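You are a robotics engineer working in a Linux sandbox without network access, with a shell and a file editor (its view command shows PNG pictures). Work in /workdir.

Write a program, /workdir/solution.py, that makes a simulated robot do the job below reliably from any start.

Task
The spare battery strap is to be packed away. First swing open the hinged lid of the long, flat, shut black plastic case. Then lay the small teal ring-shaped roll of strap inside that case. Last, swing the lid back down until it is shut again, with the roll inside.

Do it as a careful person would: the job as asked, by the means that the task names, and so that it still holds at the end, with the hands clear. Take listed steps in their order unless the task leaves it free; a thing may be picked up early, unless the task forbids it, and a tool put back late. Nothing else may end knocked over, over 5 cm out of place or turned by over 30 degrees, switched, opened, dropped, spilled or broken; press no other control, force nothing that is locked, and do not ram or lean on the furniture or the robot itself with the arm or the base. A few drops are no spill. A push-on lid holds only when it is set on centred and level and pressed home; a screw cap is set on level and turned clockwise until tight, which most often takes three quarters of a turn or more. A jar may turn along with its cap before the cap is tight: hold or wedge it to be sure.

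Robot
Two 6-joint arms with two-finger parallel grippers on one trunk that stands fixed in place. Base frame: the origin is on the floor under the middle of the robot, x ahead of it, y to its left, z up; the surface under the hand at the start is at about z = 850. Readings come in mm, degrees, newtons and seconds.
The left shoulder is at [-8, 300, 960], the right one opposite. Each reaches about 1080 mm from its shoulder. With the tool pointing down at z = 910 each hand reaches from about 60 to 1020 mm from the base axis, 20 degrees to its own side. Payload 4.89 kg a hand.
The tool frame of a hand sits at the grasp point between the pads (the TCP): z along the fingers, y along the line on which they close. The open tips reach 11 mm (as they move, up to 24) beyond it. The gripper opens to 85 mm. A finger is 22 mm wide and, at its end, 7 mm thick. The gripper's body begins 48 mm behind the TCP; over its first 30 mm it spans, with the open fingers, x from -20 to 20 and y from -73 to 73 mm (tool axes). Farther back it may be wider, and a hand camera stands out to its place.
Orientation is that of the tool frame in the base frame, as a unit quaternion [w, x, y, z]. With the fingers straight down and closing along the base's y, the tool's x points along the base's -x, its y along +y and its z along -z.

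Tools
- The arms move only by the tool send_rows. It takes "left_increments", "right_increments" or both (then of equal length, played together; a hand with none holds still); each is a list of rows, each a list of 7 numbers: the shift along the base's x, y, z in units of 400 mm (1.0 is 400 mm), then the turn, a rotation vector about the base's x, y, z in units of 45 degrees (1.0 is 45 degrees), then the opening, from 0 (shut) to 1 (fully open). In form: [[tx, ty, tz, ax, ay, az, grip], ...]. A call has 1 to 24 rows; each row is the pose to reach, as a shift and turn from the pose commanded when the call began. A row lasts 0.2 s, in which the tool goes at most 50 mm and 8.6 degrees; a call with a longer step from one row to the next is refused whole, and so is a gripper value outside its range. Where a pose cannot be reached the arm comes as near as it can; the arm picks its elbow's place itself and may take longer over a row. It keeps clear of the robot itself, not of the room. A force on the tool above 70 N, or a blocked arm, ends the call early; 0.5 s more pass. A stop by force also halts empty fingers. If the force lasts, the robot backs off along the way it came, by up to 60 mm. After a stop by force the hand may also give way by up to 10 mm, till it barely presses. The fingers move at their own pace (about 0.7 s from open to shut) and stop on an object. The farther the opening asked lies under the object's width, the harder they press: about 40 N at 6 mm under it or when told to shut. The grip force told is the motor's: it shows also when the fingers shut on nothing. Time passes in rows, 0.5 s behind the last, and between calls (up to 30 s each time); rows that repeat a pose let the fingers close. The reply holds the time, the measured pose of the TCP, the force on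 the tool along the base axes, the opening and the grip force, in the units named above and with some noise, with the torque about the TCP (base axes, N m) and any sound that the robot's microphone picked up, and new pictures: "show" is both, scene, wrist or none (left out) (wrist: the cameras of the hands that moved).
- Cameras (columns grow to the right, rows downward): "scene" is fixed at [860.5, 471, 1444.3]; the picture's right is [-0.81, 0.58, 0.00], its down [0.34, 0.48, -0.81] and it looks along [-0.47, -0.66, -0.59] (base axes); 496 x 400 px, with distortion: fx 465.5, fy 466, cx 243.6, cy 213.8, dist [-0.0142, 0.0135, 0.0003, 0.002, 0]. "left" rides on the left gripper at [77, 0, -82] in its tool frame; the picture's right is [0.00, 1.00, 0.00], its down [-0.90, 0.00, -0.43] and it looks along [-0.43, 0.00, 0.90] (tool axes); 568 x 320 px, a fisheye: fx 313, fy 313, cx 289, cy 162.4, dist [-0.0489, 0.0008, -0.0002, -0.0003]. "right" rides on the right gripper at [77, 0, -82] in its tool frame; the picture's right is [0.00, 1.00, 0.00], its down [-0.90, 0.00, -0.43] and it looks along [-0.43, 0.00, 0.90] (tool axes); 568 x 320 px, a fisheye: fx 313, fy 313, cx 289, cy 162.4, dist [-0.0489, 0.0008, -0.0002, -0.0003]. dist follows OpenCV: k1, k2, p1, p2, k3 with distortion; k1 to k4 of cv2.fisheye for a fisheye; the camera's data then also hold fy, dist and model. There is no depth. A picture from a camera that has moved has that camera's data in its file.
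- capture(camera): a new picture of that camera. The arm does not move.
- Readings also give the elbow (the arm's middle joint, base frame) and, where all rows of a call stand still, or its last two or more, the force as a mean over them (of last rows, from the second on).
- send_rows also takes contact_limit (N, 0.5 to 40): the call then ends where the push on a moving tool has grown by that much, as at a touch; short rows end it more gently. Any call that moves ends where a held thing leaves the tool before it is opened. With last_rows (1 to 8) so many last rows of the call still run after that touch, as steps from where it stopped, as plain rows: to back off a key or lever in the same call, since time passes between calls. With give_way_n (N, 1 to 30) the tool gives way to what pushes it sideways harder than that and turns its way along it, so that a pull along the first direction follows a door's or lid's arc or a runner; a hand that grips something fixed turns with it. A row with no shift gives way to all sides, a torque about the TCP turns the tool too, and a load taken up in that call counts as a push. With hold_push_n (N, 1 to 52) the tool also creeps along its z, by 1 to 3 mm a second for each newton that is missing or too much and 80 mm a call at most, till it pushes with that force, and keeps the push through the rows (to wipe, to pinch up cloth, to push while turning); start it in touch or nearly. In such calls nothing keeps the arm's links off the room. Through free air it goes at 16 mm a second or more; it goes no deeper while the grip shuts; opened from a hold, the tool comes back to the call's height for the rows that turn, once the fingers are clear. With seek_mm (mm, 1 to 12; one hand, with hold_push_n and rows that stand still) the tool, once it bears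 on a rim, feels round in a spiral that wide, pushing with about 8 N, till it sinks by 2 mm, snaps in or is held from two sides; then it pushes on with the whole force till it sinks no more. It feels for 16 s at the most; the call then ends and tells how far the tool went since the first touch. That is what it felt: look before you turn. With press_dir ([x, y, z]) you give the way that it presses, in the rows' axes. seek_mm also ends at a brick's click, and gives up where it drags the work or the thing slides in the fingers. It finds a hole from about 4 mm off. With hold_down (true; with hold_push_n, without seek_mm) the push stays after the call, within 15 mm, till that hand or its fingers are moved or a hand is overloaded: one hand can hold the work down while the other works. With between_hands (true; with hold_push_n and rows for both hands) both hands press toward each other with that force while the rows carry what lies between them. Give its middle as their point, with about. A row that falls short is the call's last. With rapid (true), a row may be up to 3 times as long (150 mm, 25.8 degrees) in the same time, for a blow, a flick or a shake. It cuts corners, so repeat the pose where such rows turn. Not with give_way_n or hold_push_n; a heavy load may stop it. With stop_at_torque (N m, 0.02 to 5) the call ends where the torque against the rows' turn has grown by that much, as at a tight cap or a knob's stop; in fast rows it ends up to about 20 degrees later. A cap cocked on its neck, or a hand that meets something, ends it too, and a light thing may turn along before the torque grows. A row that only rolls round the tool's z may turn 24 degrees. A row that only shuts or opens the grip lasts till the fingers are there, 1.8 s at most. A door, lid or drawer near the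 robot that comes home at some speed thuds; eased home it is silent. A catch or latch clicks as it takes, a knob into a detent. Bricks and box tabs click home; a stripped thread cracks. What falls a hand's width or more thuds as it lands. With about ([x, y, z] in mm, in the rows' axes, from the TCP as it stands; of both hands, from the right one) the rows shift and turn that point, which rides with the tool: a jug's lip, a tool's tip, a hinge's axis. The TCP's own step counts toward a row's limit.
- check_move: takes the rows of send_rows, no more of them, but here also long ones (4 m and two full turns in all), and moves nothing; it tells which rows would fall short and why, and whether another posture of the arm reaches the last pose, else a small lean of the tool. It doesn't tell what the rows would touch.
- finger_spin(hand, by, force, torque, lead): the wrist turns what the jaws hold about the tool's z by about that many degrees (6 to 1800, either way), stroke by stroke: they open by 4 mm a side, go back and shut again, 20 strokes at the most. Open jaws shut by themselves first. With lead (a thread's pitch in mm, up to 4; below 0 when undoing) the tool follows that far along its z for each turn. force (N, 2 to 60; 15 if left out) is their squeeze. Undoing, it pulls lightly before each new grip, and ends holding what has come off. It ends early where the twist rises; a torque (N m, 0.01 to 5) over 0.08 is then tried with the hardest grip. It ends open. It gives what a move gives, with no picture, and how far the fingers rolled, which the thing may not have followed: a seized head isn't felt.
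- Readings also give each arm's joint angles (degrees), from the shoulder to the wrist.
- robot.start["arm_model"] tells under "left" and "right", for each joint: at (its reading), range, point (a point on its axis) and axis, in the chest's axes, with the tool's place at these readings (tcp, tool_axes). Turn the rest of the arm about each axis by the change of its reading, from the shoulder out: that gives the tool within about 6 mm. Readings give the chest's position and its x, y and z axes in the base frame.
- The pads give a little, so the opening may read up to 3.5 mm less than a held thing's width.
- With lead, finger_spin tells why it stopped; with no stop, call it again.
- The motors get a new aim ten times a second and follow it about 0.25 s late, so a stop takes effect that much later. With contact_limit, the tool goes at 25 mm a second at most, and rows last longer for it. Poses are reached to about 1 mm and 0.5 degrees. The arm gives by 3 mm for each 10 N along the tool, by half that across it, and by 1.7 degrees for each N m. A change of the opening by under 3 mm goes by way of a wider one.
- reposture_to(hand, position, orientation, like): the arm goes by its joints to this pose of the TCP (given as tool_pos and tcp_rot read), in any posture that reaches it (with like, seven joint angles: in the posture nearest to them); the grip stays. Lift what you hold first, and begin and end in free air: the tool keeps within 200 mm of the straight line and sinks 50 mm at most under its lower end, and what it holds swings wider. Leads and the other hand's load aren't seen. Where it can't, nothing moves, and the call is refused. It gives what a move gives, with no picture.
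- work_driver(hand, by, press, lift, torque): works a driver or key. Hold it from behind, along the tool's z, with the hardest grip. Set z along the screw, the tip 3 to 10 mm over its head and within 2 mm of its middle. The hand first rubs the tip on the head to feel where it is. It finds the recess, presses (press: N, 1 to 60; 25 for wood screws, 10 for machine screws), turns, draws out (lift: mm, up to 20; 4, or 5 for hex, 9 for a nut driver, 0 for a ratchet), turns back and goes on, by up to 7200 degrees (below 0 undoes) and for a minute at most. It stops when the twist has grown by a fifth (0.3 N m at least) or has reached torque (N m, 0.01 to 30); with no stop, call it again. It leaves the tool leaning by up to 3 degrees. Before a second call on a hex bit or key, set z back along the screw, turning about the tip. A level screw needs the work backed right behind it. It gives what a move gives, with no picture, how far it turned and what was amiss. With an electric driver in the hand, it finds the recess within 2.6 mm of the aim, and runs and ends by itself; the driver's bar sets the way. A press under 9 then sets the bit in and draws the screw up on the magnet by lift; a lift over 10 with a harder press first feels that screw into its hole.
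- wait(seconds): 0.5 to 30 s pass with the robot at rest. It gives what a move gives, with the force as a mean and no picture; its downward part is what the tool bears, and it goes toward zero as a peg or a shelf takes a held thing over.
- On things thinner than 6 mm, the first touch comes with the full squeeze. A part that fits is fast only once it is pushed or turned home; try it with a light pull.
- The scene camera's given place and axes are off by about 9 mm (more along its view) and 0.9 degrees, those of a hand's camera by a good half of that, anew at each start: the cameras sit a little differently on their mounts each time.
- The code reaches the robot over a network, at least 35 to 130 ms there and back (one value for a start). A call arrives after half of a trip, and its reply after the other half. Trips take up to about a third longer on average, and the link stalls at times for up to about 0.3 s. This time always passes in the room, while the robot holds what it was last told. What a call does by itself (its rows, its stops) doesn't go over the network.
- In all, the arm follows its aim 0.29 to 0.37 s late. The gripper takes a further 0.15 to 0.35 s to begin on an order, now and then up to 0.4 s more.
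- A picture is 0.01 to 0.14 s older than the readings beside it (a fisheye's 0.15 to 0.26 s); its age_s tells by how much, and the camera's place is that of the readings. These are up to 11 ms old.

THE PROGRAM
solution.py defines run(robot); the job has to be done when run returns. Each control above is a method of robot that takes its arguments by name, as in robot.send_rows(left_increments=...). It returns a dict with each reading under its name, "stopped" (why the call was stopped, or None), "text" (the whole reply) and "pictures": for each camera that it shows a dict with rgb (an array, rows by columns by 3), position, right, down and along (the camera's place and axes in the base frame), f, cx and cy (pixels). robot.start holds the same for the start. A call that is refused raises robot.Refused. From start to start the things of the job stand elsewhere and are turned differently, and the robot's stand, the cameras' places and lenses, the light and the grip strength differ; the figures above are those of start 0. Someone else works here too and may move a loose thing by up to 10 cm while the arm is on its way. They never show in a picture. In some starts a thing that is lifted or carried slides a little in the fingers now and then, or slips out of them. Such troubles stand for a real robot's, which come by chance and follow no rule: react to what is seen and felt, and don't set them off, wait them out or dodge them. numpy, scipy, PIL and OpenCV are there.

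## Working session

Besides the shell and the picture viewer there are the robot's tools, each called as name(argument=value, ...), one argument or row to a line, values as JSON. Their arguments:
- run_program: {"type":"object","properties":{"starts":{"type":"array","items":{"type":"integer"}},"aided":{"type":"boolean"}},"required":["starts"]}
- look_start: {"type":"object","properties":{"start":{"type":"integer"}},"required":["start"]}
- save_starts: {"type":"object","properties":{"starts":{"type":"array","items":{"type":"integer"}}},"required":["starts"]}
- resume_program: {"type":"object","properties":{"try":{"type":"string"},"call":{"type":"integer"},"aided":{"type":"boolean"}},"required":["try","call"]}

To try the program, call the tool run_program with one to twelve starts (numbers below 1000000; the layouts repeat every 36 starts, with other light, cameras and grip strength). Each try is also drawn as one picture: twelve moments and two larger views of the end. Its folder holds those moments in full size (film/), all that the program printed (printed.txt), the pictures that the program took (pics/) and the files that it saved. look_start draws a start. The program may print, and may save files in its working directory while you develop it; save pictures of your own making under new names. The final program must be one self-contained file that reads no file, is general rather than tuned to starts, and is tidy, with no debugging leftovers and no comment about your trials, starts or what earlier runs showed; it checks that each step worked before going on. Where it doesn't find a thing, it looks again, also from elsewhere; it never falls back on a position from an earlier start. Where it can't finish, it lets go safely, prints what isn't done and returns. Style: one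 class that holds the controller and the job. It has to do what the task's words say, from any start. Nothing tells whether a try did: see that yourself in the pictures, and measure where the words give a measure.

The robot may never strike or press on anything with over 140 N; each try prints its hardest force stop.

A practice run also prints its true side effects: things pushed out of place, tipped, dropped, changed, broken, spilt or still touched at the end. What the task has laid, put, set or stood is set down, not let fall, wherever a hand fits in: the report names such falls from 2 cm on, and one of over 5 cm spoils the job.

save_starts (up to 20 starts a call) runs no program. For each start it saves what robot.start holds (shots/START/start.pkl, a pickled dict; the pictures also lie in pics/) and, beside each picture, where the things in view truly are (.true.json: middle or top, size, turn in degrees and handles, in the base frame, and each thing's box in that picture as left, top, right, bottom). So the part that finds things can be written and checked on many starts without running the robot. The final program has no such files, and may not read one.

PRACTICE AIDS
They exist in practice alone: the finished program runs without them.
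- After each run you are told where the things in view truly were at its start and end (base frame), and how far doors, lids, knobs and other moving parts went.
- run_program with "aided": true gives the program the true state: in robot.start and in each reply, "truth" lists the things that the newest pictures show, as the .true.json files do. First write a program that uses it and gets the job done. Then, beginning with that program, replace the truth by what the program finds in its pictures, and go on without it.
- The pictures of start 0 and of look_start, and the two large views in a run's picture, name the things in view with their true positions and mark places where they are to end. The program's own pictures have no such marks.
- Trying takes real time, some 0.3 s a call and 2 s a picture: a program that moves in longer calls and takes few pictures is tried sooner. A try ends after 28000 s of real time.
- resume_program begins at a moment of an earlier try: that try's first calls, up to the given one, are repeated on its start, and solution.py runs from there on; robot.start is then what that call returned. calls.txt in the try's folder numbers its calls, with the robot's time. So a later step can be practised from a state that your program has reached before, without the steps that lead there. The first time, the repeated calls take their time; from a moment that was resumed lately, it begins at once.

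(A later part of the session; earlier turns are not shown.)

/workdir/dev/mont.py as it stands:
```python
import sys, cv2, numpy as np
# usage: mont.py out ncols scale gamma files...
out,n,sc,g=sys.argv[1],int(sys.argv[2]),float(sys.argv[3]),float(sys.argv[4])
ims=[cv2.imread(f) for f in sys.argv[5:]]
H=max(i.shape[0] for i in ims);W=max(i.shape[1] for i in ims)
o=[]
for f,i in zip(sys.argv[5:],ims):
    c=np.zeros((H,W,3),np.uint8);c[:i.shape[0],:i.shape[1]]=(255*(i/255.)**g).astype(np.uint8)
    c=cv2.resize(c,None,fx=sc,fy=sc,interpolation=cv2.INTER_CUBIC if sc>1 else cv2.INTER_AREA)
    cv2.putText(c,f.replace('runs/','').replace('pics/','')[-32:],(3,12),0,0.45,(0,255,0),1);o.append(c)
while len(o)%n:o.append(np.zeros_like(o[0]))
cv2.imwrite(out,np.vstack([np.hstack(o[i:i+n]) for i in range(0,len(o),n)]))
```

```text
truly, at the start (base frame, mm): battery case lid middle [619.0, -125.0, 888.0], turned to -0.0 degrees (shut 0.0, open 92.0); hook and loop roll middle [713.0, 137.0, 856.0], turned -172.0 degrees; battery case top [619.0, -125.0, 854.0], turned -90.0 degrees; transmitter power switch middle [757.0, -483.0, 1042.0], slid to 0.0 (shut 0.0, open 8.0); steering wheel middle [716.0, -544.0, 1002.0], turned to 0.0 degrees (shut 0.0, open 35.0); pliers handle middle [439.0, 292.0, 858.0], turned to 0.0 degrees (shut 0.0, open 32.0); steering trim knob middle [757.0, -532.0, 1043.0], turned to -0.0 degrees (shut -90.0, open 90.0); hex driver middle [639.0, 267.0, 859.0], turned 1.0 degrees; pliers middle [446.0, 323.0, 857.0], turned -153.0 degrees; body clip middle [481.0, 404.0, 914.0], turned -65.0 degrees; right body post middle [485.0, 405.0, 909.0], turned to -0.0 degrees (shut -90.0, open 90.0); battery case middle [619.0, -125.0, 867.0], turned -90.0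 degrees; throttle trigger middle [760.0, -491.0, 951.0], turned to -0.0 degrees (shut 0.0, open 24.0); nylon spacer middle [673.0, 214.0, 852.0], turned -86.0 degrees; left body post middle [576.0, 409.0, 909.0], turned to -0.0 degrees (shut -90.0, open 90.0); body clip middle [574.0, 413.0, 914.0], turned -144.0 degrees
truly, at the end (base frame, mm): battery case lid middle [618.0, -125.0, 888.0], turned to -0.0 degrees (shut 0.0, open 92.0); hook and loop roll middle [600.0, -75.0, 860.0], turned -156.0 degrees; battery case top [618.0, -125.0, 854.0], turned -90.0 degrees; battery case middle [618.0, -125.0, 867.0], turned -90.0 degrees; pack C connector middle [706.0, -111.0, 879.0], turned to -0.0 degrees (shut 0.0, open 40.0); pliers handle middle [439.0, 292.0, 858.0], turned to 0.0 degrees (shut 0.0, open 32.0); battery pack middle [706.0, -97.0, 869.0], turned -90.0 degrees; pliers middle [446.0, 323.0, 857.0], turned -153.0 degrees; body clip middle [481.0, 404.0, 914.0], turned -65.0 degrees; right body post middle [485.0, 405.0, 909.0], turned to -0.0 degrees (shut -90.0, open 90.0); charging lead plug middle [715.0, -223.0, 853.0], turned 0.0 degrees; hex driver middle [639.0, 267.0, 859.0], turned 1.0 degrees; pack D connector middle [806.0, -111.0, 879.0], turned to -0.0 degrees (shut 0.0, open 40.0); body clip middle [574.0, 413.0, 914.0], turned -144.0 degrees; left body post middle [576.0, 409.0, 909.0], turned to -0.0 degrees (shut -90.0, open 90.0); battery pack middle [806.0, -97.0, 869.0], turned -90.0 degrees
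truly, parts that move: battery case lid turns from 0 (shut) to 92 (open) degrees: -0 at the start, -0 to 90.7 on the way, -0 at the end; transmitter power switch slides from 0 (shut) to 8 (open) mm: 0 at the start, 0 to 0 on the way, 0 at the end; steering wheel turns from 0 (shut) to 35 (open) degrees: 0 at the start, 0 to 0 on the way, 0 at the end; pliers handle turns from 0 (shut) to 32 (open) degrees: 0 at the start, 0 to 0 on the way, 0 at the end; steering trim knob turns from -90 (shut) to 90 (open) degrees: -0 at the start, -0 to -0 on the way, -0 at the end; right body post turns from -90 (shut) to 90 (open) degrees: -0 at the start, -0 to -0 on the way, -0 at the end; throttle trigger turns from 0 (shut) to 24 (open) degrees: -0 at the start, -0 to -0 on the way, -0 at the end; left body post turns from -90 (shut) to 90 (open) degrees: -0 at the start, -0 to -0 on the way, -0 at the end
Done: the roll lies in the case and the lid is shut.

start 36009: the program ran to its end; ended at 140 s after 65 calls; force stops 0; side effects: none; picture: runs/021_start36009/film.png
truly, at the start (base frame, mm): battery case lid middle [569.0, -175.0, 888.0], turned to -0.0 degrees (shut 0.0, open 92.0); hook and loop roll middle [816.0, -9.0, 856.0], turned -166.0 degrees; battery case top [569.0, -175.0, 854.0], turned -90.0 degrees; hex driver middle [589.0, 217.0, 859.0], turned 1.0 degrees; left body post middle [526.0, 359.0, 909.0], turned to -0.0 degrees (shut -90.0, open 90.0); body clip middle [524.0, 363.0, 914.0], turned -144.0 degrees; body clip middle [431.0, 354.0, 914.0], turned -65.0 degrees; right body post middle [435.0, 355.0, 909.0], turned to -0.0 degrees (shut -90.0, open 90.0); pliers handle middle [389.0, 242.0, 858.0], turned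 to 0.0 degrees (shut 0.0, open 32.0); pliers middle [396.0, 273.0, 857.0], turned -153.0 degrees; left steering knuckle middle [575.0, 415.0, 896.0], turned to 0.0 degrees (shut -14.0, open 14.0); front wheel middle [581.0, 416.0, 896.0], turned 94.0 degrees; steering wheel middle [666.0, -594.0, 1002.0], turned to 0.0 degrees (shut 0.0, open 35.0); battery case middle [569.0, -175.0, 867.0], turned -90.0 degrees; front wheel middle [378.0, 403.0, 896.0], turned -86.0 degrees; pack C connector middle [656.0, -161.0, 879.0], turned to -0.0 degrees (shut 0.0, open 40.0)
truly, at the end (base frame, mm): battery case lid middle [571.0, -175.0, 888.0], turned to -0.0 degrees (shut 0.0, open 92.0); hook and loop roll middle [551.0, -127.0, 860.0], turned -150.0 degrees; battery case top [572.0, -175.0, 854.0], turned -90.0 degrees; battery case middle [572.0, -175.0, 867.0], turned -90.0 degrees; right body post middle [435.0, 355.0, 909.0], turned to -0.0 degrees (shut -90.0, open 90.0); pliers handle middle [389.0, 242.0, 858.0], turned to 0.0 degrees (shut 0.0, open 32.0); pliers middle [396.0, 273.0, 857.0], turned -153.0 degrees; pack C connector middle [656.0, -161.0, 879.0], turned to -0.0 degrees (shut 0.0, open 40.0); battery pack middle [656.0, -147.0, 869.0], turned -90.0 degrees; body clip middle [524.0, 363.0, 914.0], turned -144.0 degrees; left body post middle [526.0, 359.0, 909.0], turned to -0.0 degrees (shut -90.0, open 90.0); hex driver middle [589.0, 217.0, 859.0], turned 1.0 degrees; front wheel middle [378.0, 403.0, 896.0], turned -86.0 degrees; charging lead plug middle [665.0, -273.0, 853.0], turned 0.0 degrees; pack D connector middle [756.0, -161.0, 879.0], turned to -0.0 degrees (shut 0.0, open 40.0); nylon spacer middle [623.0, 164.0, 852.0], turned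 -86.0 degrees
truly, parts that move: battery case lid turns from 0 (shut) to 92 (open) degrees: -0 at the start, -0 to 89.7 on the way, -0 at the end; left body post turns from -90 (shut) to 90 (open) degrees: -0 at the start, -0 to -0 on the way, -0 at the end; right body post turns from -90 (shut) to 90 (open) degrees: -0 at the start, -0 to -0 on the way, -0 at the end; pliers handle turns from 0 (shut) to 32 (open) degrees: 0 at the start, 0 to 0 on the way, 0 at the end; left steering knuckle turns from -14 (shut) to 14 (open) degrees: 0 at the start, 0 to 0 on the way, 0 at the end; steering wheel turns from 0 (shut) to 35 (open) degrees: 0 at the start, 0 to 0 on the way, 0 at the end; pack C connector turns from 0 (shut) to 40 (open) degrees: -0 at the start, -0 to -0 on the way, -0 at the end; pack D connector turns from 0 (shut) to 40 (open) degrees: -0 at the start, -0 to -0 on the way, -0 at the end
Done: the roll lies in the case and the lid is shut.
```

View /workdir/runs/021_start14403/film.png

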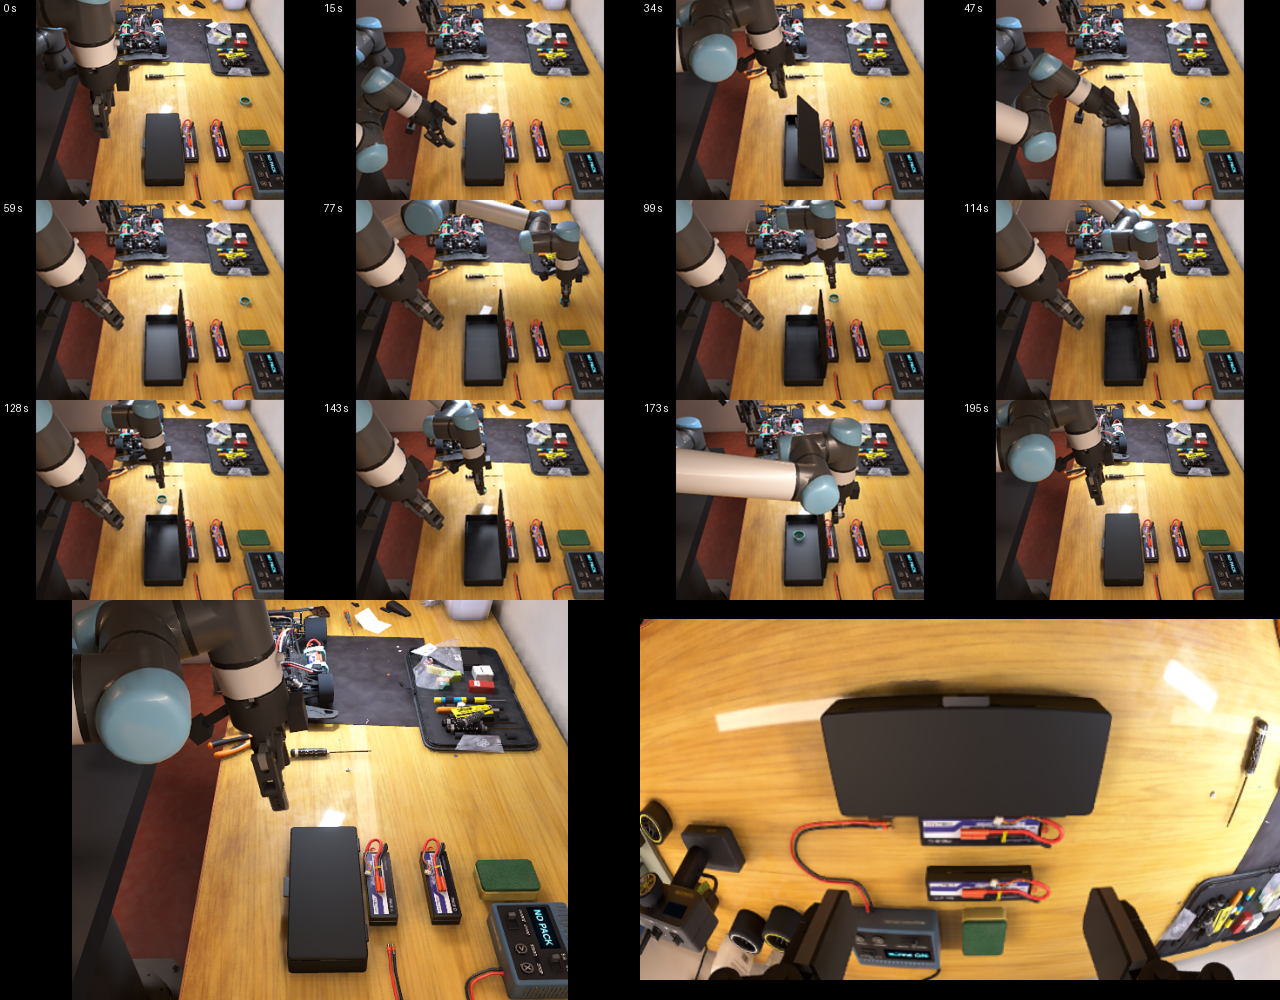

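```bash
cd /workdir; ls runs/021_start14403 runs/021_start14403/pics | grep -v json | tr '\n' ' '; echo; for s in 14403 25206 28807; do echo "== $s"; grep -v check_move runs/021_start$s/calls.txt | cut -c1-110 | tail -n +30 | tr '\n' ';' | cut -c1-2600; echo; done
```

```text
runs/021_start14403: calls.txt film film.png pics printed.txt solution.py  runs/021_start14403/pics: 000_left.png 000_right.png 000_scene.png 001_left.png 003_left.png 004_right.png 007_right.png 008_right.png 011_right.png 014_right.png 024_right.png 036_right.png 039_left.png 045_left.png 054_left.png 057_right.png 063_left.png 067_left.png 075_left.png 079_right.png 085_left.png 088_left.png 097_left.png 101_right.png 107_left.png 110_left.png 115_right.png 127_right.png 
== 14403
30 59.1 s capture;32 62.6 s send_rows;33 68.1 s send_rows;34 69.2 s send_rows;35 69.3 s capture;37 71.3 s send_rows;38 76.8 s send_rows;39 78.3 s send_rows;40 81.5 s send_rows;41 82.8 s send_rows;42 82.9 s capture;43 85.0 s send_rows;44 87.5 s send_rows;45 87.6 s capture;46 92.2 s send_rows;47 94.0 s send_rows;48 95.5 s send_rows;49 96.9 s send_rows;50 97.0 s capture;52 99.1 s send_rows;53 99.1 s capture;55 100.6 s send_rows;56 106.1 s send_rows;57 107.6 s send_rows;58 110.2 s send_rows;59 111.5 s send_rows;60 111.6 s capture;61 114.0 s send_rows;62 116.5 s send_rows;63 116.5 s capture;64 119.5 s send_rows;65 121.2 s send_rows;66 122.7 s send_rows;67 124.6 s send_rows;68 124.7 s capture;70 126.1 s send_rows;71 126.2 s capture;73 127.6 s send_rows;74 133.1 s send_rows;75 134.6 s send_rows;76 137.8 s send_rows;77 139.1 s send_rows;78 139.2 s capture;79 140.7 s send_rows;80 143.4 s send_rows;81 143.5 s capture;82 147.2 s send_rows;83 148.9 s send_rows;84 150.4 s send_rows;85 151.9 s send_rows;86 152.0 s capture;88 154.1 s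 send_rows;89 154.1 s capture;90 158.9 s send_rows;91 161.6 s send_rows;92 164.6 s send_rows;93 164.7 s capture;94 166.5 s send_rows;95 169.8 s send_rows;96 173.5 s send_rows;97 178.0 s send_rows;98 182.1 s send_rows;99 187.5 s send_rows;100 190.9 s send_rows;101 192.6 s send_rows;102 195.3 s send_rows;103 195.4 s capture;

== 25206
30 57.0 s send_rows;31 57.0 s capture;33 59.9 s send_rows;34 64.2 s send_rows;35 64.3 s capture;37 67.2 s send_rows;38 72.7 s send_rows;39 74.2 s send_rows;40 76.9 s send_rows;41 78.2 s send_rows;42 78.2 s capture;43 80.5 s send_rows;44 83.0 s send_rows;45 83.0 s capture;46 88.6 s send_rows;47 90.6 s send_rows;48 94.1 s send_rows;49 97.1 s send_rows;50 98.4 s send_rows;51 100.3 s send_rows;52 101.9 s send_rows;53 101.9 s capture;55 104.2 s send_rows;56 104.2 s capture;57 109.6 s send_rows;58 112.3 s send_rows;59 115.5 s send_rows;60 115.5 s capture;61 117.7 s send_rows;62 121.0 s send_rows;63 124.8 s send_rows;64 129.3 s send_rows;65 133.4 s send_rows;66 139.0 s send_rows;67 141.3 s send_rows;68 143.0 s send_rows;69 145.7 s send_rows;70 145.8 s capture;

== 28807
30 59.5 s send_rows;31 59.5 s capture;40 63.3 s send_rows;41 68.8 s send_rows;42 70.8 s send_rows;43 70.9 s capture;51 73.1 s send_rows;52 78.6 s send_rows;53 80.2 s send_rows;54 82.3 s send_rows;55 83.6 s send_rows;56 83.7 s capture;57 85.9 s send_rows;58 88.4 s send_rows;59 88.5 s capture;60 94.1 s send_rows;61 97.4 s send_rows;62 101.0 s send_rows;63 104.0 s send_rows;64 105.5 s send_rows;65 107.5 s send_rows;66 109.2 s send_rows;67 109.3 s capture;69 111.4 s send_rows;70 111.5 s capture;71 116.8 s send_rows;72 119.7 s send_rows;73 123.1 s send_rows;74 123.2 s capture;75 125.2 s send_rows;76 128.5 s send_rows;77 132.2 s send_rows;78 136.7 s send_rows;79 140.8 s send_rows;80 146.1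 s send_rows;81 147.8 s send_rows;82 150.6 s send_rows;83 150.7 s capture;
```

```bash
cd /workdir; F=""; for s in 25206 28807 14403; do F="$F $(ls runs/021_start$s/pics/*.png | tail -4 | head -3 | tr '\n' ' ')"; done; echo $F; python3 dev/mont.py /tmp/m.png 3 0.75 0.7 $F; ls runs/021_start25206/film; python3 dev/mont.py /tmp/m2.png 2 1 0.7 $(ls runs/021_start25206/film/* | sed -n 11p) $(ls runs/021_start28807/film/* | sed -n 11p)
```

```text
runs/021_start25206/pics/068_left.png runs/021_start25206/pics/071_left.png runs/021_start25206/pics/077_right.png runs/021_start28807/pics/082_left.png runs/021_start28807/pics/085_left.png runs/021_start28807/pics/091_right.png runs/021_start14403/pics/107_left.png runs/021_start14403/pics/110_left.png runs/021_start14403/pics/115_right.png
00_0s.png
01_13s.png
02_25s.png
03_40s.png
04_53s.png
05_67s.png
06_73s.png
07_89s.png
08_100s.png
09_115s.png
10_133s.png
11_146s.png
```

View /tmp/m.png

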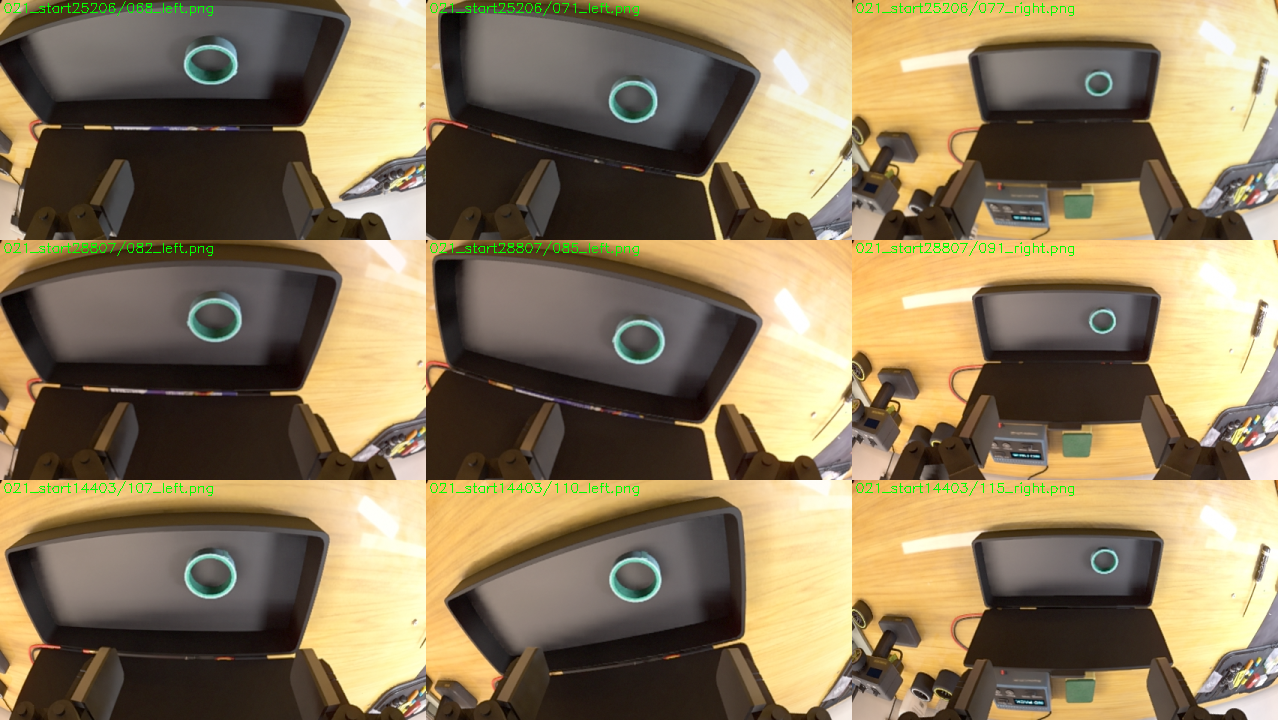

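View /tmp/m2.png

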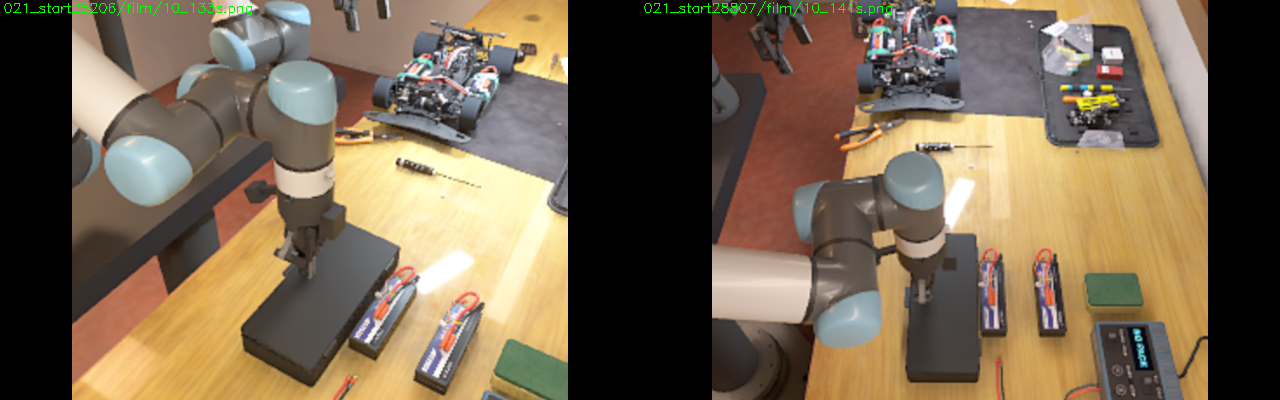

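run_program(
  starts=[39610,43211,46812,50413,54014,57615,61216,64817,68418,72019,75620,79226],
)

```text
start 39610: the program ran to its end; ended at 142 s after 65 calls; force stops 0; side effects: none; picture: runs/022_start39610/film.png
truly, at the start (base frame, mm): battery case lid middle [669.0, -125.0, 888.0], turned to -0.0 degrees (shut 0.0, open 92.0); hook and loop roll middle [771.0, 172.0, 856.0], turned -143.0 degrees; battery case top [669.0, -125.0, 854.0], turned -90.0 degrees; body clip middle [531.0, 404.0, 914.0], turned -65.0 degrees; right body post middle [536.0, 405.0, 909.0], turned to -0.0 degrees (shut -90.0, open 90.0); pliers handle middle [489.0, 292.0, 858.0], turned to 0.0 degrees (shut 0.0, open 32.0); pliers middle [496.0, 323.0, 857.0], turned -153.0 degrees; left body post middle [626.0, 409.0, 909.0], turned to -0.0 degrees (shut -90.0, open 90.0); hex driver middle [689.0, 267.0, 859.0], turned 1.0 degrees; front wheel middle [478.0, 453.0, 896.0], turned -86.0 degrees; nylon spacer middle [723.0, 214.0, 852.0], turned -86.0 degrees; battery case middle [669.0, -125.0, 867.0], turned -90.0 degrees; left steering knuckle middle [675.0, 465.0, 896.0], turned to 0.0 degrees (shut -14.0, open 14.0); transmitter power switch middle [807.0, -483.0, 1042.0], slid to 0.0 (shut 0.0, open 8.0); front wheel middle [681.0, 465.0, 896.0], turned 94.0 degrees; red battery lead middle [494.0, 529.0, 908.0]
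truly, at the end (base frame, mm): battery case lid middle [667.0, -125.0, 888.0], turned to -0.0 degrees (shut 0.0, open 92.0); hook and loop roll middle [646.0, -76.0, 860.0], turned -128.0 degrees; battery case top [668.0, -125.0, 854.0], turned -90.0 degrees; battery case middle [668.0, -125.0, 867.0], turned -90.0 degrees; pack C connector middle [756.0, -111.0, 879.0], turned to -0.0 degrees (shut 0.0, open 40.0); battery pack middle [756.0, -97.0, 869.0], turned -90.0 degrees; pliers handle middle [489.0, 292.0, 858.0], turned to 0.0 degrees (shut 0.0, open 32.0); pliers middle [496.0, 323.0, 857.0], turned -153.0 degrees; charging lead plug middle [765.0, -223.0, 853.0], turned 0.0 degrees; pack D connector middle [856.0, -111.0, 879.0], turned to -0.0 degrees (shut 0.0, open 40.0); battery pack middle [856.0, -97.0, 869.0], turned -90.0 degrees; hex driver middle [689.0, 267.0, 859.0], turned 1.0 degrees; body clip middle [624.0, 413.0, 914.0], turned -144.0 degrees; left body post middle [626.0, 409.0, 909.0], turned to -0.0 degrees (shut -90.0, open 90.0); black charging lead middle [826.0, -309.0, 854.0]; red charging lead middle [823.0, -315.0, 853.0]
truly, parts that move: battery case lid turns from 0 (shut) to 92 (open) degrees: -0 at the start, -0 to 88.3 on the way, -0 at the end; right body post turns from -90 (shut) to 90 (open) degrees: -0 at the start, -0 to -0 on the way, -0 at the end; pliers handle turns from 0 (shut) to 32 (open) degrees: 0 at the start, 0 to 0 on the way, 0 at the end; left body post turns from -90 (shut) to 90 (open) degrees: -0 at the start, -0 to -0 on the way, -0 at the end; left steering knuckle turns from -14 (shut) to 14 (open) degrees: 0 at the start, 0 to 0 on the way, 0 at the end; transmitter power switch slides from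 0 (shut) to 8 (open) mm: 0 at the start, 0 to 0 on the way, 0 at the end; pack C connector turns from 0 (shut) to 40 (open) degrees: -0 at the start, -0 to -0 on the way, -0 at the end; pack D connector turns from 0 (shut) to 40 (open) degrees: -0 at the start, -0 to -0 on the way, -0 at the end
Done: the roll lies in the case and the lid is shut.

start 43211: the program ran to its end; ended at 147 s after 68 calls; force stops 0; side effects: none; picture: runs/022_start43211/film.png
truly, at the start (base frame, mm): battery case lid middle [619.0, -175.0, 888.0], turned to -0.0 degrees (shut 0.0, open 92.0); hook and loop roll middle [566.0, 131.0, 856.0], turned 42.0 degrees; battery case top [619.0, -175.0, 854.0], turned -90.0 degrees; transmitter power switch middle [757.0, -533.0, 1042.0], slid to 0.0 (shut 0.0, open 8.0); steering trim knob middle [757.0, -582.0, 1043.0], turned to -0.0 degrees (shut -90.0, open 90.0); steering wheel middle [716.0, -594.0, 1002.0], turned to 0.0 degrees (shut 0.0, open 35.0); throttle trigger middle [760.0, -541.0, 951.0], turned to -0.0 degrees (shut 0.0, open 24.0); radio transmitter middle [760.0, -568.0, 966.0], turned -90.0 degrees; pliers handle middle [439.0, 242.0, 858.0], turned to 0.0 degrees (shut 0.0, open 32.0); hex driver middle [639.0, 217.0, 859.0], turned 1.0 degrees; pliers middle [446.0, 273.0, 857.0], turned -153.0 degrees; body clip middle [481.0, 354.0, 914.0], turned -65.0 degrees; nylon spacer middle [673.0, 164.0, 852.0], turned -86.0 degrees; right body post middle [485.0, 355.0, 909.0], turned to -0.0 degrees (shut -90.0, open 90.0); charging lead plug middle [715.0, -273.0, 853.0], turned 0.0 degrees; left body post middle [576.0, 359.0, 909.0], turned to -0.0 degrees (shut -90.0, open 90.0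)
truly, at the end (base frame, mm): battery case lid middle [622.0, -176.0, 888.0], turned to -0.0 degrees (shut 0.0, open 92.0); hook and loop roll middle [600.0, -129.0, 860.0], turned 58.0 degrees; battery case top [622.0, -176.0, 854.0], turned -90.0 degrees; battery case middle [622.0, -176.0, 867.0], turned -90.0 degrees; pliers handle middle [439.0, 242.0, 858.0], turned to 0.0 degrees (shut 0.0, open 32.0); pack C connector middle [706.0, -161.0, 879.0], turned to -0.0 degrees (shut 0.0, open 40.0); pliers middle [446.0, 273.0, 857.0], turned -153.0 degrees; battery pack middle [706.0, -147.0, 869.0], turned -90.0 degrees; front wheel middle [428.0, 403.0, 896.0], turned -86.0 degrees; charging lead plug middle [715.0, -273.0, 853.0], turned 0.0 degrees; body clip middle [574.0, 363.0, 914.0], turned -144.0 degrees; left body post middle [576.0, 359.0, 909.0], turned to -0.0 degrees (shut -90.0, open 90.0); hex driver middle [639.0, 217.0, 859.0], turned 1.0 degrees; pack D connector middle [806.0, -161.0, 879.0], turned to -0.0 degrees (shut 0.0, open 40.0); battery pack middle [806.0, -147.0, 869.0], turned -90.0 degrees; red battery lead middle [444.0, 479.0, 908.0]
truly, parts that move: battery case lid turns from 0 (shut) to 92 (open) degrees: -0 at the start, -0 to 88.5 on the way, -0 at the end; transmitter power switch slides from 0 (shut) to 8 (open) mm: 0 at the start, 0 to 0 on the way, 0 at the end; steering trim knob turns from -90 (shut) to 90 (open) degrees: -0 at the start, -0 to -0 on the way, -0 at the end; steering wheel turns from 0 (shut) to 35 (open) degrees: 0 at the start, 0 to 0 on the way, 0 at the end; throttle trigger turns from 0 (shut) to 24 (open) degrees: -0 at the start, -0 to -0 on the way, -0 at the end; pliers handle turns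 from 0 (shut) to 32 (open) degrees: 0 at the start, 0 to 0 on the way, 0 at the end; right body post turns from -90 (shut) to 90 (open) degrees: -0 at the start, -0 to -0 on the way, -0 at the end; left body post turns from -90 (shut) to 90 (open) degrees: -0 at the start, -0 to -0 on the way, -0 at the end
Done: the roll lies in the case and the lid is shut.

start 46812: the program ran to its end; ended at 175 s after 84 calls; force stops 0; side effects: none; picture: runs/022_start46812/film.png
truly, at the start (base frame, mm): battery case lid middle [619.0, -125.0, 888.0], turned to -0.0 degrees (shut 0.0, open 92.0); hook and loop roll middle [798.0, 143.0, 856.0], turned -96.0 degrees; battery case top [619.0, -125.0, 854.0], turned -90.0 degrees; battery case middle [619.0, -125.0, 867.0], turned -90.0 degrees; transmitter power switch middle [757.0, -483.0, 1042.0], slid to 0.0 (shut 0.0, open 8.0); pack C connector middle [706.0, -111.0, 879.0], turned to -0.0 degrees (shut 0.0, open 40.0); charging lead plug middle [715.0, -223.0, 853.0], turned 0.0 degrees; battery pack middle [706.0, -97.0, 869.0], turned -90.0 degrees; steering trim knob middle [757.0, -532.0, 1043.0], turned to -0.0 degrees (shut -90.0, open 90.0); steering wheel middle [715.0, -544.0, 1002.0], turned to 0.0 degrees (shut 0.0, open 35.0); throttle trigger middle [760.0, -491.0, 951.0], turned to -0.0 degrees (shut 0.0, open 24.0); pliers handle middle [439.0, 292.0, 858.0], turned to 0.0 degrees (shut 0.0, open 32.0); red charging lead middle [773.0, -315.0, 853.0]; black charging lead middle [776.0, -309.0, 854.0]; pliers middle [446.0, 323.0, 857.0], turned -153.0 degrees; radio transmitter middle [760.0, -518.0, 966.0], turned -90.0 degrees
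truly, at the end (base frame, mm): battery case lid middle [618.0, -124.0, 888.0], turned to -0.0 degrees (shut 0.0, open 92.0); hook and loop roll middle [600.0, -71.0, 860.0], turned -81.0 degrees; battery case top [618.0, -124.0, 854.0], turned -90.0 degrees; battery case middle [618.0, -124.0, 867.0], turned -90.0 degrees; pack C connector middle [706.0, -111.0, 879.0], turned to -0.0 degrees (shut 0.0, open 40.0); pliers handle middle [439.0, 292.0, 858.0], turned to 0.0 degrees (shut 0.0, open 32.0); pliers middle [446.0, 323.0, 857.0], turned -153.0 degrees; battery pack middle [706.0, -97.0, 869.0], turned -90.0 degrees; charging lead plug middle [715.0, -223.0, 853.0], turned 0.0 degrees; hex driver middle [639.0, 267.0, 859.0], turned 1.0 degrees; front wheel middle [428.0, 453.0, 896.0], turned -86.0 degrees; pack D connector middle [806.0, -111.0, 879.0], turned to -0.0 degrees (shut 0.0, open 40.0); right steering knuckle middle [434.0, 453.0, 896.0], turned to 0.0 degrees (shut -14.0, open 14.0); body clip middle [574.0, 413.0, 914.0], turned -144.0 degrees; left body post middle [576.0, 409.0, 909.0], turned to -0.0 degrees (shut -90.0, open 90.0); battery pack middle [806.0, -97.0, 869.0], turned -90.0 degrees
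truly, parts that move: battery case lid turns from 0 (shut) to 92 (open) degrees: -0 at the start, -0 to 90.6 on the way, -0 at the end; transmitter power switch slides from 0 (shut) to 8 (open) mm: 0 at the start, 0 to 0 on the way, 0 at the end; pack C connector turns from 0 (shut) to 40 (open) degrees: -0 at the start, -0 to -0 on the way, -0 at the end; steering trim knob turns from -90 (shut) to 90 (open) degrees: -0 at the start, -0 to -0 on the way, -0 at the end; steering wheel turns from 0 (shut) to 35 (open) degrees: 0 at the start, 0 to 0 on the way, 0 at the end; throttle trigger turns from 0 (shut) to 24 (open) degrees: -0 at the start, -0 to -0 on the way, -0 at the end; pliers handle turns from 0 (shut) to 32 (open) degrees: 0 at the start, 0 to 0 on the way, 0 at the end; right body post turns from -90 (shut) to 90 (open) degrees: -0 at the start, -0 to -0 on the way, -0 at the end
Done: the roll lies in the case and the lid is shut.

start 50413: the program ran to its end; ended at 165 s after 81 calls; force stops 0; side effects: none; picture: runs/022_start50413/film.png
truly, at the start (base frame, mm): battery case lid middle [569.0, -175.0, 888.0], turned to -0.0 degrees (shut 0.0, open 92.0); hook and loop roll middle [698.0, -12.0, 856.0], turned 30.0 degrees; battery case top [569.0, -175.0, 854.0], turned -90.0 degrees; battery case middle [569.0, -175.0, 867.0], turned -90.0 degrees; transmitter power switch middle [707.0, -533.0, 1042.0], slid to 0.0 (shut 0.0, open 8.0); pack C connector middle [656.0, -161.0, 879.0], turned to -0.0 degrees (shut 0.0, open 40.0); charging lead plug middle [665.0, -273.0, 853.0], turned 0.0 degrees; hex driver middle [589.0, 217.0, 859.0], turned 1.0 degrees; battery pack middle [656.0, -147.0, 869.0],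 turned -90.0 degrees; pliers handle middle [389.0, 242.0, 858.0], turned to 0.0 degrees (shut 0.0, open 32.0); steering trim knob middle [707.0, -582.0, 1043.0], turned to -0.0 degrees (shut -90.0, open 90.0); steering wheel middle [666.0, -594.0, 1002.0], turned to 0.0 degrees (shut 0.0, open 35.0); body clip middle [431.0, 354.0, 914.0], turned -65.0 degrees; pliers middle [396.0, 273.0, 857.0], turned -153.0 degrees; throttle trigger middle [710.0, -541.0, 951.0], turned to -0.0 degrees (shut 0.0, open 24.0); right body post middle [435.0, 355.0, 909.0], turned to -0.0 degrees (shut -90.0, open 90.0)
truly, at the end (base frame, mm): battery case lid middle [567.0, -176.0, 888.0], turned to -0.0 degrees (shut 0.0, open 92.0); hook and loop roll middle [562.0, -128.0, 860.0], turned 123.0 degrees; battery case top [567.0, -176.0, 854.0], turned -90.0 degrees; body clip middle [431.0, 354.0, 914.0], turned -65.0 degrees; battery case middle [567.0, -176.0, 867.0], turned -90.0 degrees; right body post middle [435.0, 355.0, 909.0], turned to -0.0 degrees (shut -90.0, open 90.0); pliers handle middle [389.0, 242.0, 858.0], turned to 0.0 degrees (shut 0.0, open 32.0); pliers middle [396.0, 273.0, 857.0], turned -153.0 degrees; pack C connector middle [656.0, -161.0, 879.0], turned to -0.0 degrees (shut 0.0, open 40.0); battery pack middle [656.0, -147.0, 869.0], turned -90.0 degrees; body clip middle [524.0, 363.0, 914.0], turned -144.0 degrees; left body post middle [526.0, 359.0, 909.0], turned to -0.0 degrees (shut -90.0, open 90.0); hex driver middle [589.0, 217.0, 859.0], turned 1.0 degrees; front wheel middle [378.0, 403.0, 896.0], turned -86.0 degrees; charging lead plug middle [665.0, -273.0, 853.0], turned 0.0 degrees; pack D connector middle [756.0, -161.0, 879.0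], turned to -0.0 degrees (shut 0.0, open 40.0)
truly, parts that move: battery case lid turns from 0 (shut) to 92 (open) degrees: -0 at the start, -0 to 91.5 on the way, -0 at the end; transmitter power switch slides from 0 (shut) to 8 (open) mm: 0 at the start, 0 to 0 on the way, 0 at the end; pack C connector turns from 0 (shut) to 40 (open) degrees: -0 at the start, -0 to -0 on the way, -0 at the end; pliers handle turns from 0 (shut) to 32 (open) degrees: 0 at the start, 0 to 0 on the way, 0 at the end; steering trim knob turns from -90 (shut) to 90 (open) degrees: -0 at the start, -0 to -0 on the way, -0 at the end; steering wheel turns from 0 (shut) to 35 (open) degrees: 0 at the start, 0 to 0 on the way, 0 at the end; throttle trigger turns from 0 (shut) to 24 (open) degrees: -0 at the start, -0 to -0 on the way, -0 at the end; right body post turns from -90 (shut) to 90 (open) degrees: -0 at the start, -0 to -0 on the way, -0 at the end
Done: the roll lies in the case and the lid is shut.

start 54014: the program ran to its end; ended at 140 s after 66 calls; force stops 0; side effects: none; picture: runs/022_start54014/film.png
truly, at the start (base frame, mm): battery case lid middle [669.0, -125.0, 888.0], turned to -0.0 degrees (shut 0.0, open 92.0); hook and loop roll middle [804.0, 218.0, 856.0], turned 172.0 degrees; battery case top [669.0, -125.0, 854.0], turned -90.0 degrees; pliers handle middle [489.0, 292.0, 858.0], turned to 0.0 degrees (shut 0.0, open 32.0); hex driver middle [689.0, 267.0, 859.0], turned 1.0 degrees; body clip middle [531.0, 404.0, 914.0], turned -65.0 degrees; pliers middle [496.0, 323.0, 857.0], turned -153.0 degrees; right body post middle [536.0, 405.0, 909.0], turned to -0.0 degrees (shut -90.0, open 90.0); transmitter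 power switch middle [807.0, -483.0, 1042.0], slid to 0.0 (shut 0.0, open 8.0); left body post middle [626.0, 409.0, 909.0], turned to -0.0 degrees (shut -90.0, open 90.0); body clip middle [624.0, 413.0, 914.0], turned -144.0 degrees; battery case middle [669.0, -125.0, 867.0], turned -90.0 degrees; steering wheel middle [765.0, -544.0, 1002.0], turned to 0.0 degrees (shut 0.0, open 35.0); steering trim knob middle [807.0, -532.0, 1043.0], turned to -0.0 degrees (shut -90.0, open 90.0); charging lead plug middle [765.0, -223.0, 853.0], turned 0.0 degrees; front wheel middle [478.0, 453.0, 896.0], turned -86.0 degrees
truly, at the end (base frame, mm): battery case lid middle [669.0, -127.0, 888.0], turned to -0.0 degrees (shut 0.0, open 92.0); hook and loop roll middle [655.0, -77.0, 860.0], turned -172.0 degrees; battery case top [669.0, -127.0, 854.0], turned -90.0 degrees; battery case middle [669.0, -127.0, 867.0], turned -90.0 degrees; pack C connector middle [756.0, -111.0, 879.0], turned to -0.0 degrees (shut 0.0, open 40.0); battery pack middle [756.0, -97.0, 869.0], turned -90.0 degrees; pliers handle middle [489.0, 292.0, 858.0], turned to 0.0 degrees (shut 0.0, open 32.0); pliers middle [496.0, 323.0, 857.0], turned -153.0 degrees; charging lead plug middle [765.0, -223.0, 853.0], turned 0.0 degrees; pack D connector middle [856.0, -111.0, 879.0], turned to -0.0 degrees (shut 0.0, open 40.0); front wheel middle [478.0, 453.0, 896.0], turned -86.0 degrees; battery pack middle [856.0, -97.0, 869.0], turned -90.0 degrees; hex driver middle [689.0, 267.0, 859.0], turned 1.0 degrees; body clip middle [624.0, 413.0, 914.0], turned -144.0 degrees; left body post middle [626.0, 409.0, 909.0], turned to -0.0 degrees (shut -90.0, open 90.0); black charging lead middle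 [826.0, -309.0, 854.0]
truly, parts that move: battery case lid turns from 0 (shut) to 92 (open) degrees: -0 at the start, -0 to 91 on the way, -0 at the end; pliers handle turns from 0 (shut) to 32 (open) degrees: 0 at the start, 0 to 0 on the way, 0 at the end; right body post turns from -90 (shut) to 90 (open) degrees: -0 at the start, -0 to -0 on the way, -0 at the end; transmitter power switch slides from 0 (shut) to 8 (open) mm: 0 at the start, 0 to 0 on the way, 0 at the end; left body post turns from -90 (shut) to 90 (open) degrees: -0 at the start, -0 to -0 on the way, -0 at the end; steering wheel turns from 0 (shut) to 35 (open) degrees: 0 at the start, 0 to 0 on the way, 0 at the end; steering trim knob turns from -90 (shut) to 90 (open) degrees: -0 at the start, -0 to -0 on the way, -0 at the end; left steering knuckle turns from -14 (shut) to 14 (open) degrees: 0 at the start, 0 to 0 on the way, 0 at the end
Done: the roll lies in the case and the lid is shut.

start 57615: the program ran to its end; ended at 139 s after 66 calls; force stops 0; side effects: none; picture: runs/022_start57615/film.png
truly, at the start (base frame, mm): battery case lid middle [619.0, -175.0, 888.0], turned to -0.0 degrees (shut 0.0, open 92.0); hook and loop roll middle [592.0, 110.0, 856.0], turned 8.0 degrees; battery case top [619.0, -175.0, 854.0], turned -90.0 degrees; body clip middle [481.0, 354.0, 914.0], turned -65.0 degrees; hex driver middle [639.0, 217.0, 859.0], turned 1.0 degrees; right body post middle [485.0, 355.0, 909.0], turned to -0.0 degrees (shut -90.0, open 90.0); left body post middle [576.0, 359.0, 909.0], turned to -0.0 degrees (shut -90.0, open 90.0); pliers handle middle [439.0, 242.0, 858.0], turned to 0.0 degrees (shut 0.0, open 32.0); pliers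 middle [446.0, 273.0, 857.0], turned -153.0 degrees; front wheel middle [428.0, 403.0, 896.0], turned -86.0 degrees; left steering knuckle middle [625.0, 415.0, 896.0], turned to 0.0 degrees (shut -14.0, open 14.0); front wheel middle [631.0, 416.0, 896.0], turned 94.0 degrees; red battery lead middle [444.0, 479.0, 908.0]; right front battery strap middle [449.0, 490.0, 895.0], turned -90.0 degrees; right battery plug middle [444.0, 510.0, 907.0], turned 4.0 degrees; left front battery strap middle [612.0, 505.0, 895.0], turned -90.0 degrees
truly, at the end (base frame, mm): battery case lid middle [621.0, -172.0, 888.0], turned to -0.0 degrees (shut 0.0, open 92.0); hook and loop roll middle [603.0, -119.0, 860.0], turned 23.0 degrees; battery case top [622.0, -172.0, 854.0], turned -90.0 degrees; battery case middle [622.0, -172.0, 867.0], turned -90.0 degrees; pliers handle middle [439.0, 242.0, 858.0], turned to 0.0 degrees (shut 0.0, open 32.0); pack C connector middle [706.0, -161.0, 879.0], turned to -0.0 degrees (shut 0.0, open 40.0); pliers middle [446.0, 273.0, 857.0], turned -153.0 degrees; battery pack middle [706.0, -147.0, 869.0], turned -90.0 degrees; body clip middle [574.0, 363.0, 914.0], turned -144.0 degrees; charging lead plug middle [715.0, -273.0, 853.0], turned 0.0 degrees; left body post middle [576.0, 359.0, 909.0], turned to -0.0 degrees (shut -90.0, open 90.0); hex driver middle [639.0, 217.0, 859.0], turned 1.0 degrees; pack D connector middle [806.0, -161.0, 879.0], turned to -0.0 degrees (shut 0.0, open 40.0); battery pack middle [806.0, -147.0, 869.0], turned -90.0 degrees; nylon spacer middle [673.0, 164.0, 852.0], turned -86.0 degrees; left steering knuckle middle [625.0, 415.0, 896.0], turned to 0.0 degrees (shut -14.0, open 14.0)
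truly, parts that move: battery case lid turns from 0 (shut) to 92 (open) degrees: -0 at the start, -0 to 90.6 on the way, -0 at the end; right body post turns from -90 (shut) to 90 (open) degrees: -0 at the start, -0 to -0 on the way, -0 at the end; left body post turns from -90 (shut) to 90 (open) degrees: -0 at the start, -0 to -0 on the way, -0 at the end; pliers handle turns from 0 (shut) to 32 (open) degrees: 0 at the start, 0 to 0 on the way, 0 at the end; left steering knuckle turns from -14 (shut) to 14 (open) degrees: 0 at the start, 0 to 0 on the way, 0 at the end; pack C connector turns from 0 (shut) to 40 (open) degrees: -0 at the start, -0 to -0 on the way, -0 at the end; pack D connector turns from 0 (shut) to 40 (open) degrees: -0 at the start, -0 to -0 on the way, -0 at the end; charger mode switch slides from 0 (shut) to 14 (open) mm: 0 at the start, 0 to 0 on the way, 0 at the end
Done: the roll lies in the case and the lid is shut.

start 61216: the program ran to its end; ended at 141 s after 68 calls; force stops 0; side effects: none; picture: runs/022_start61216/film.png
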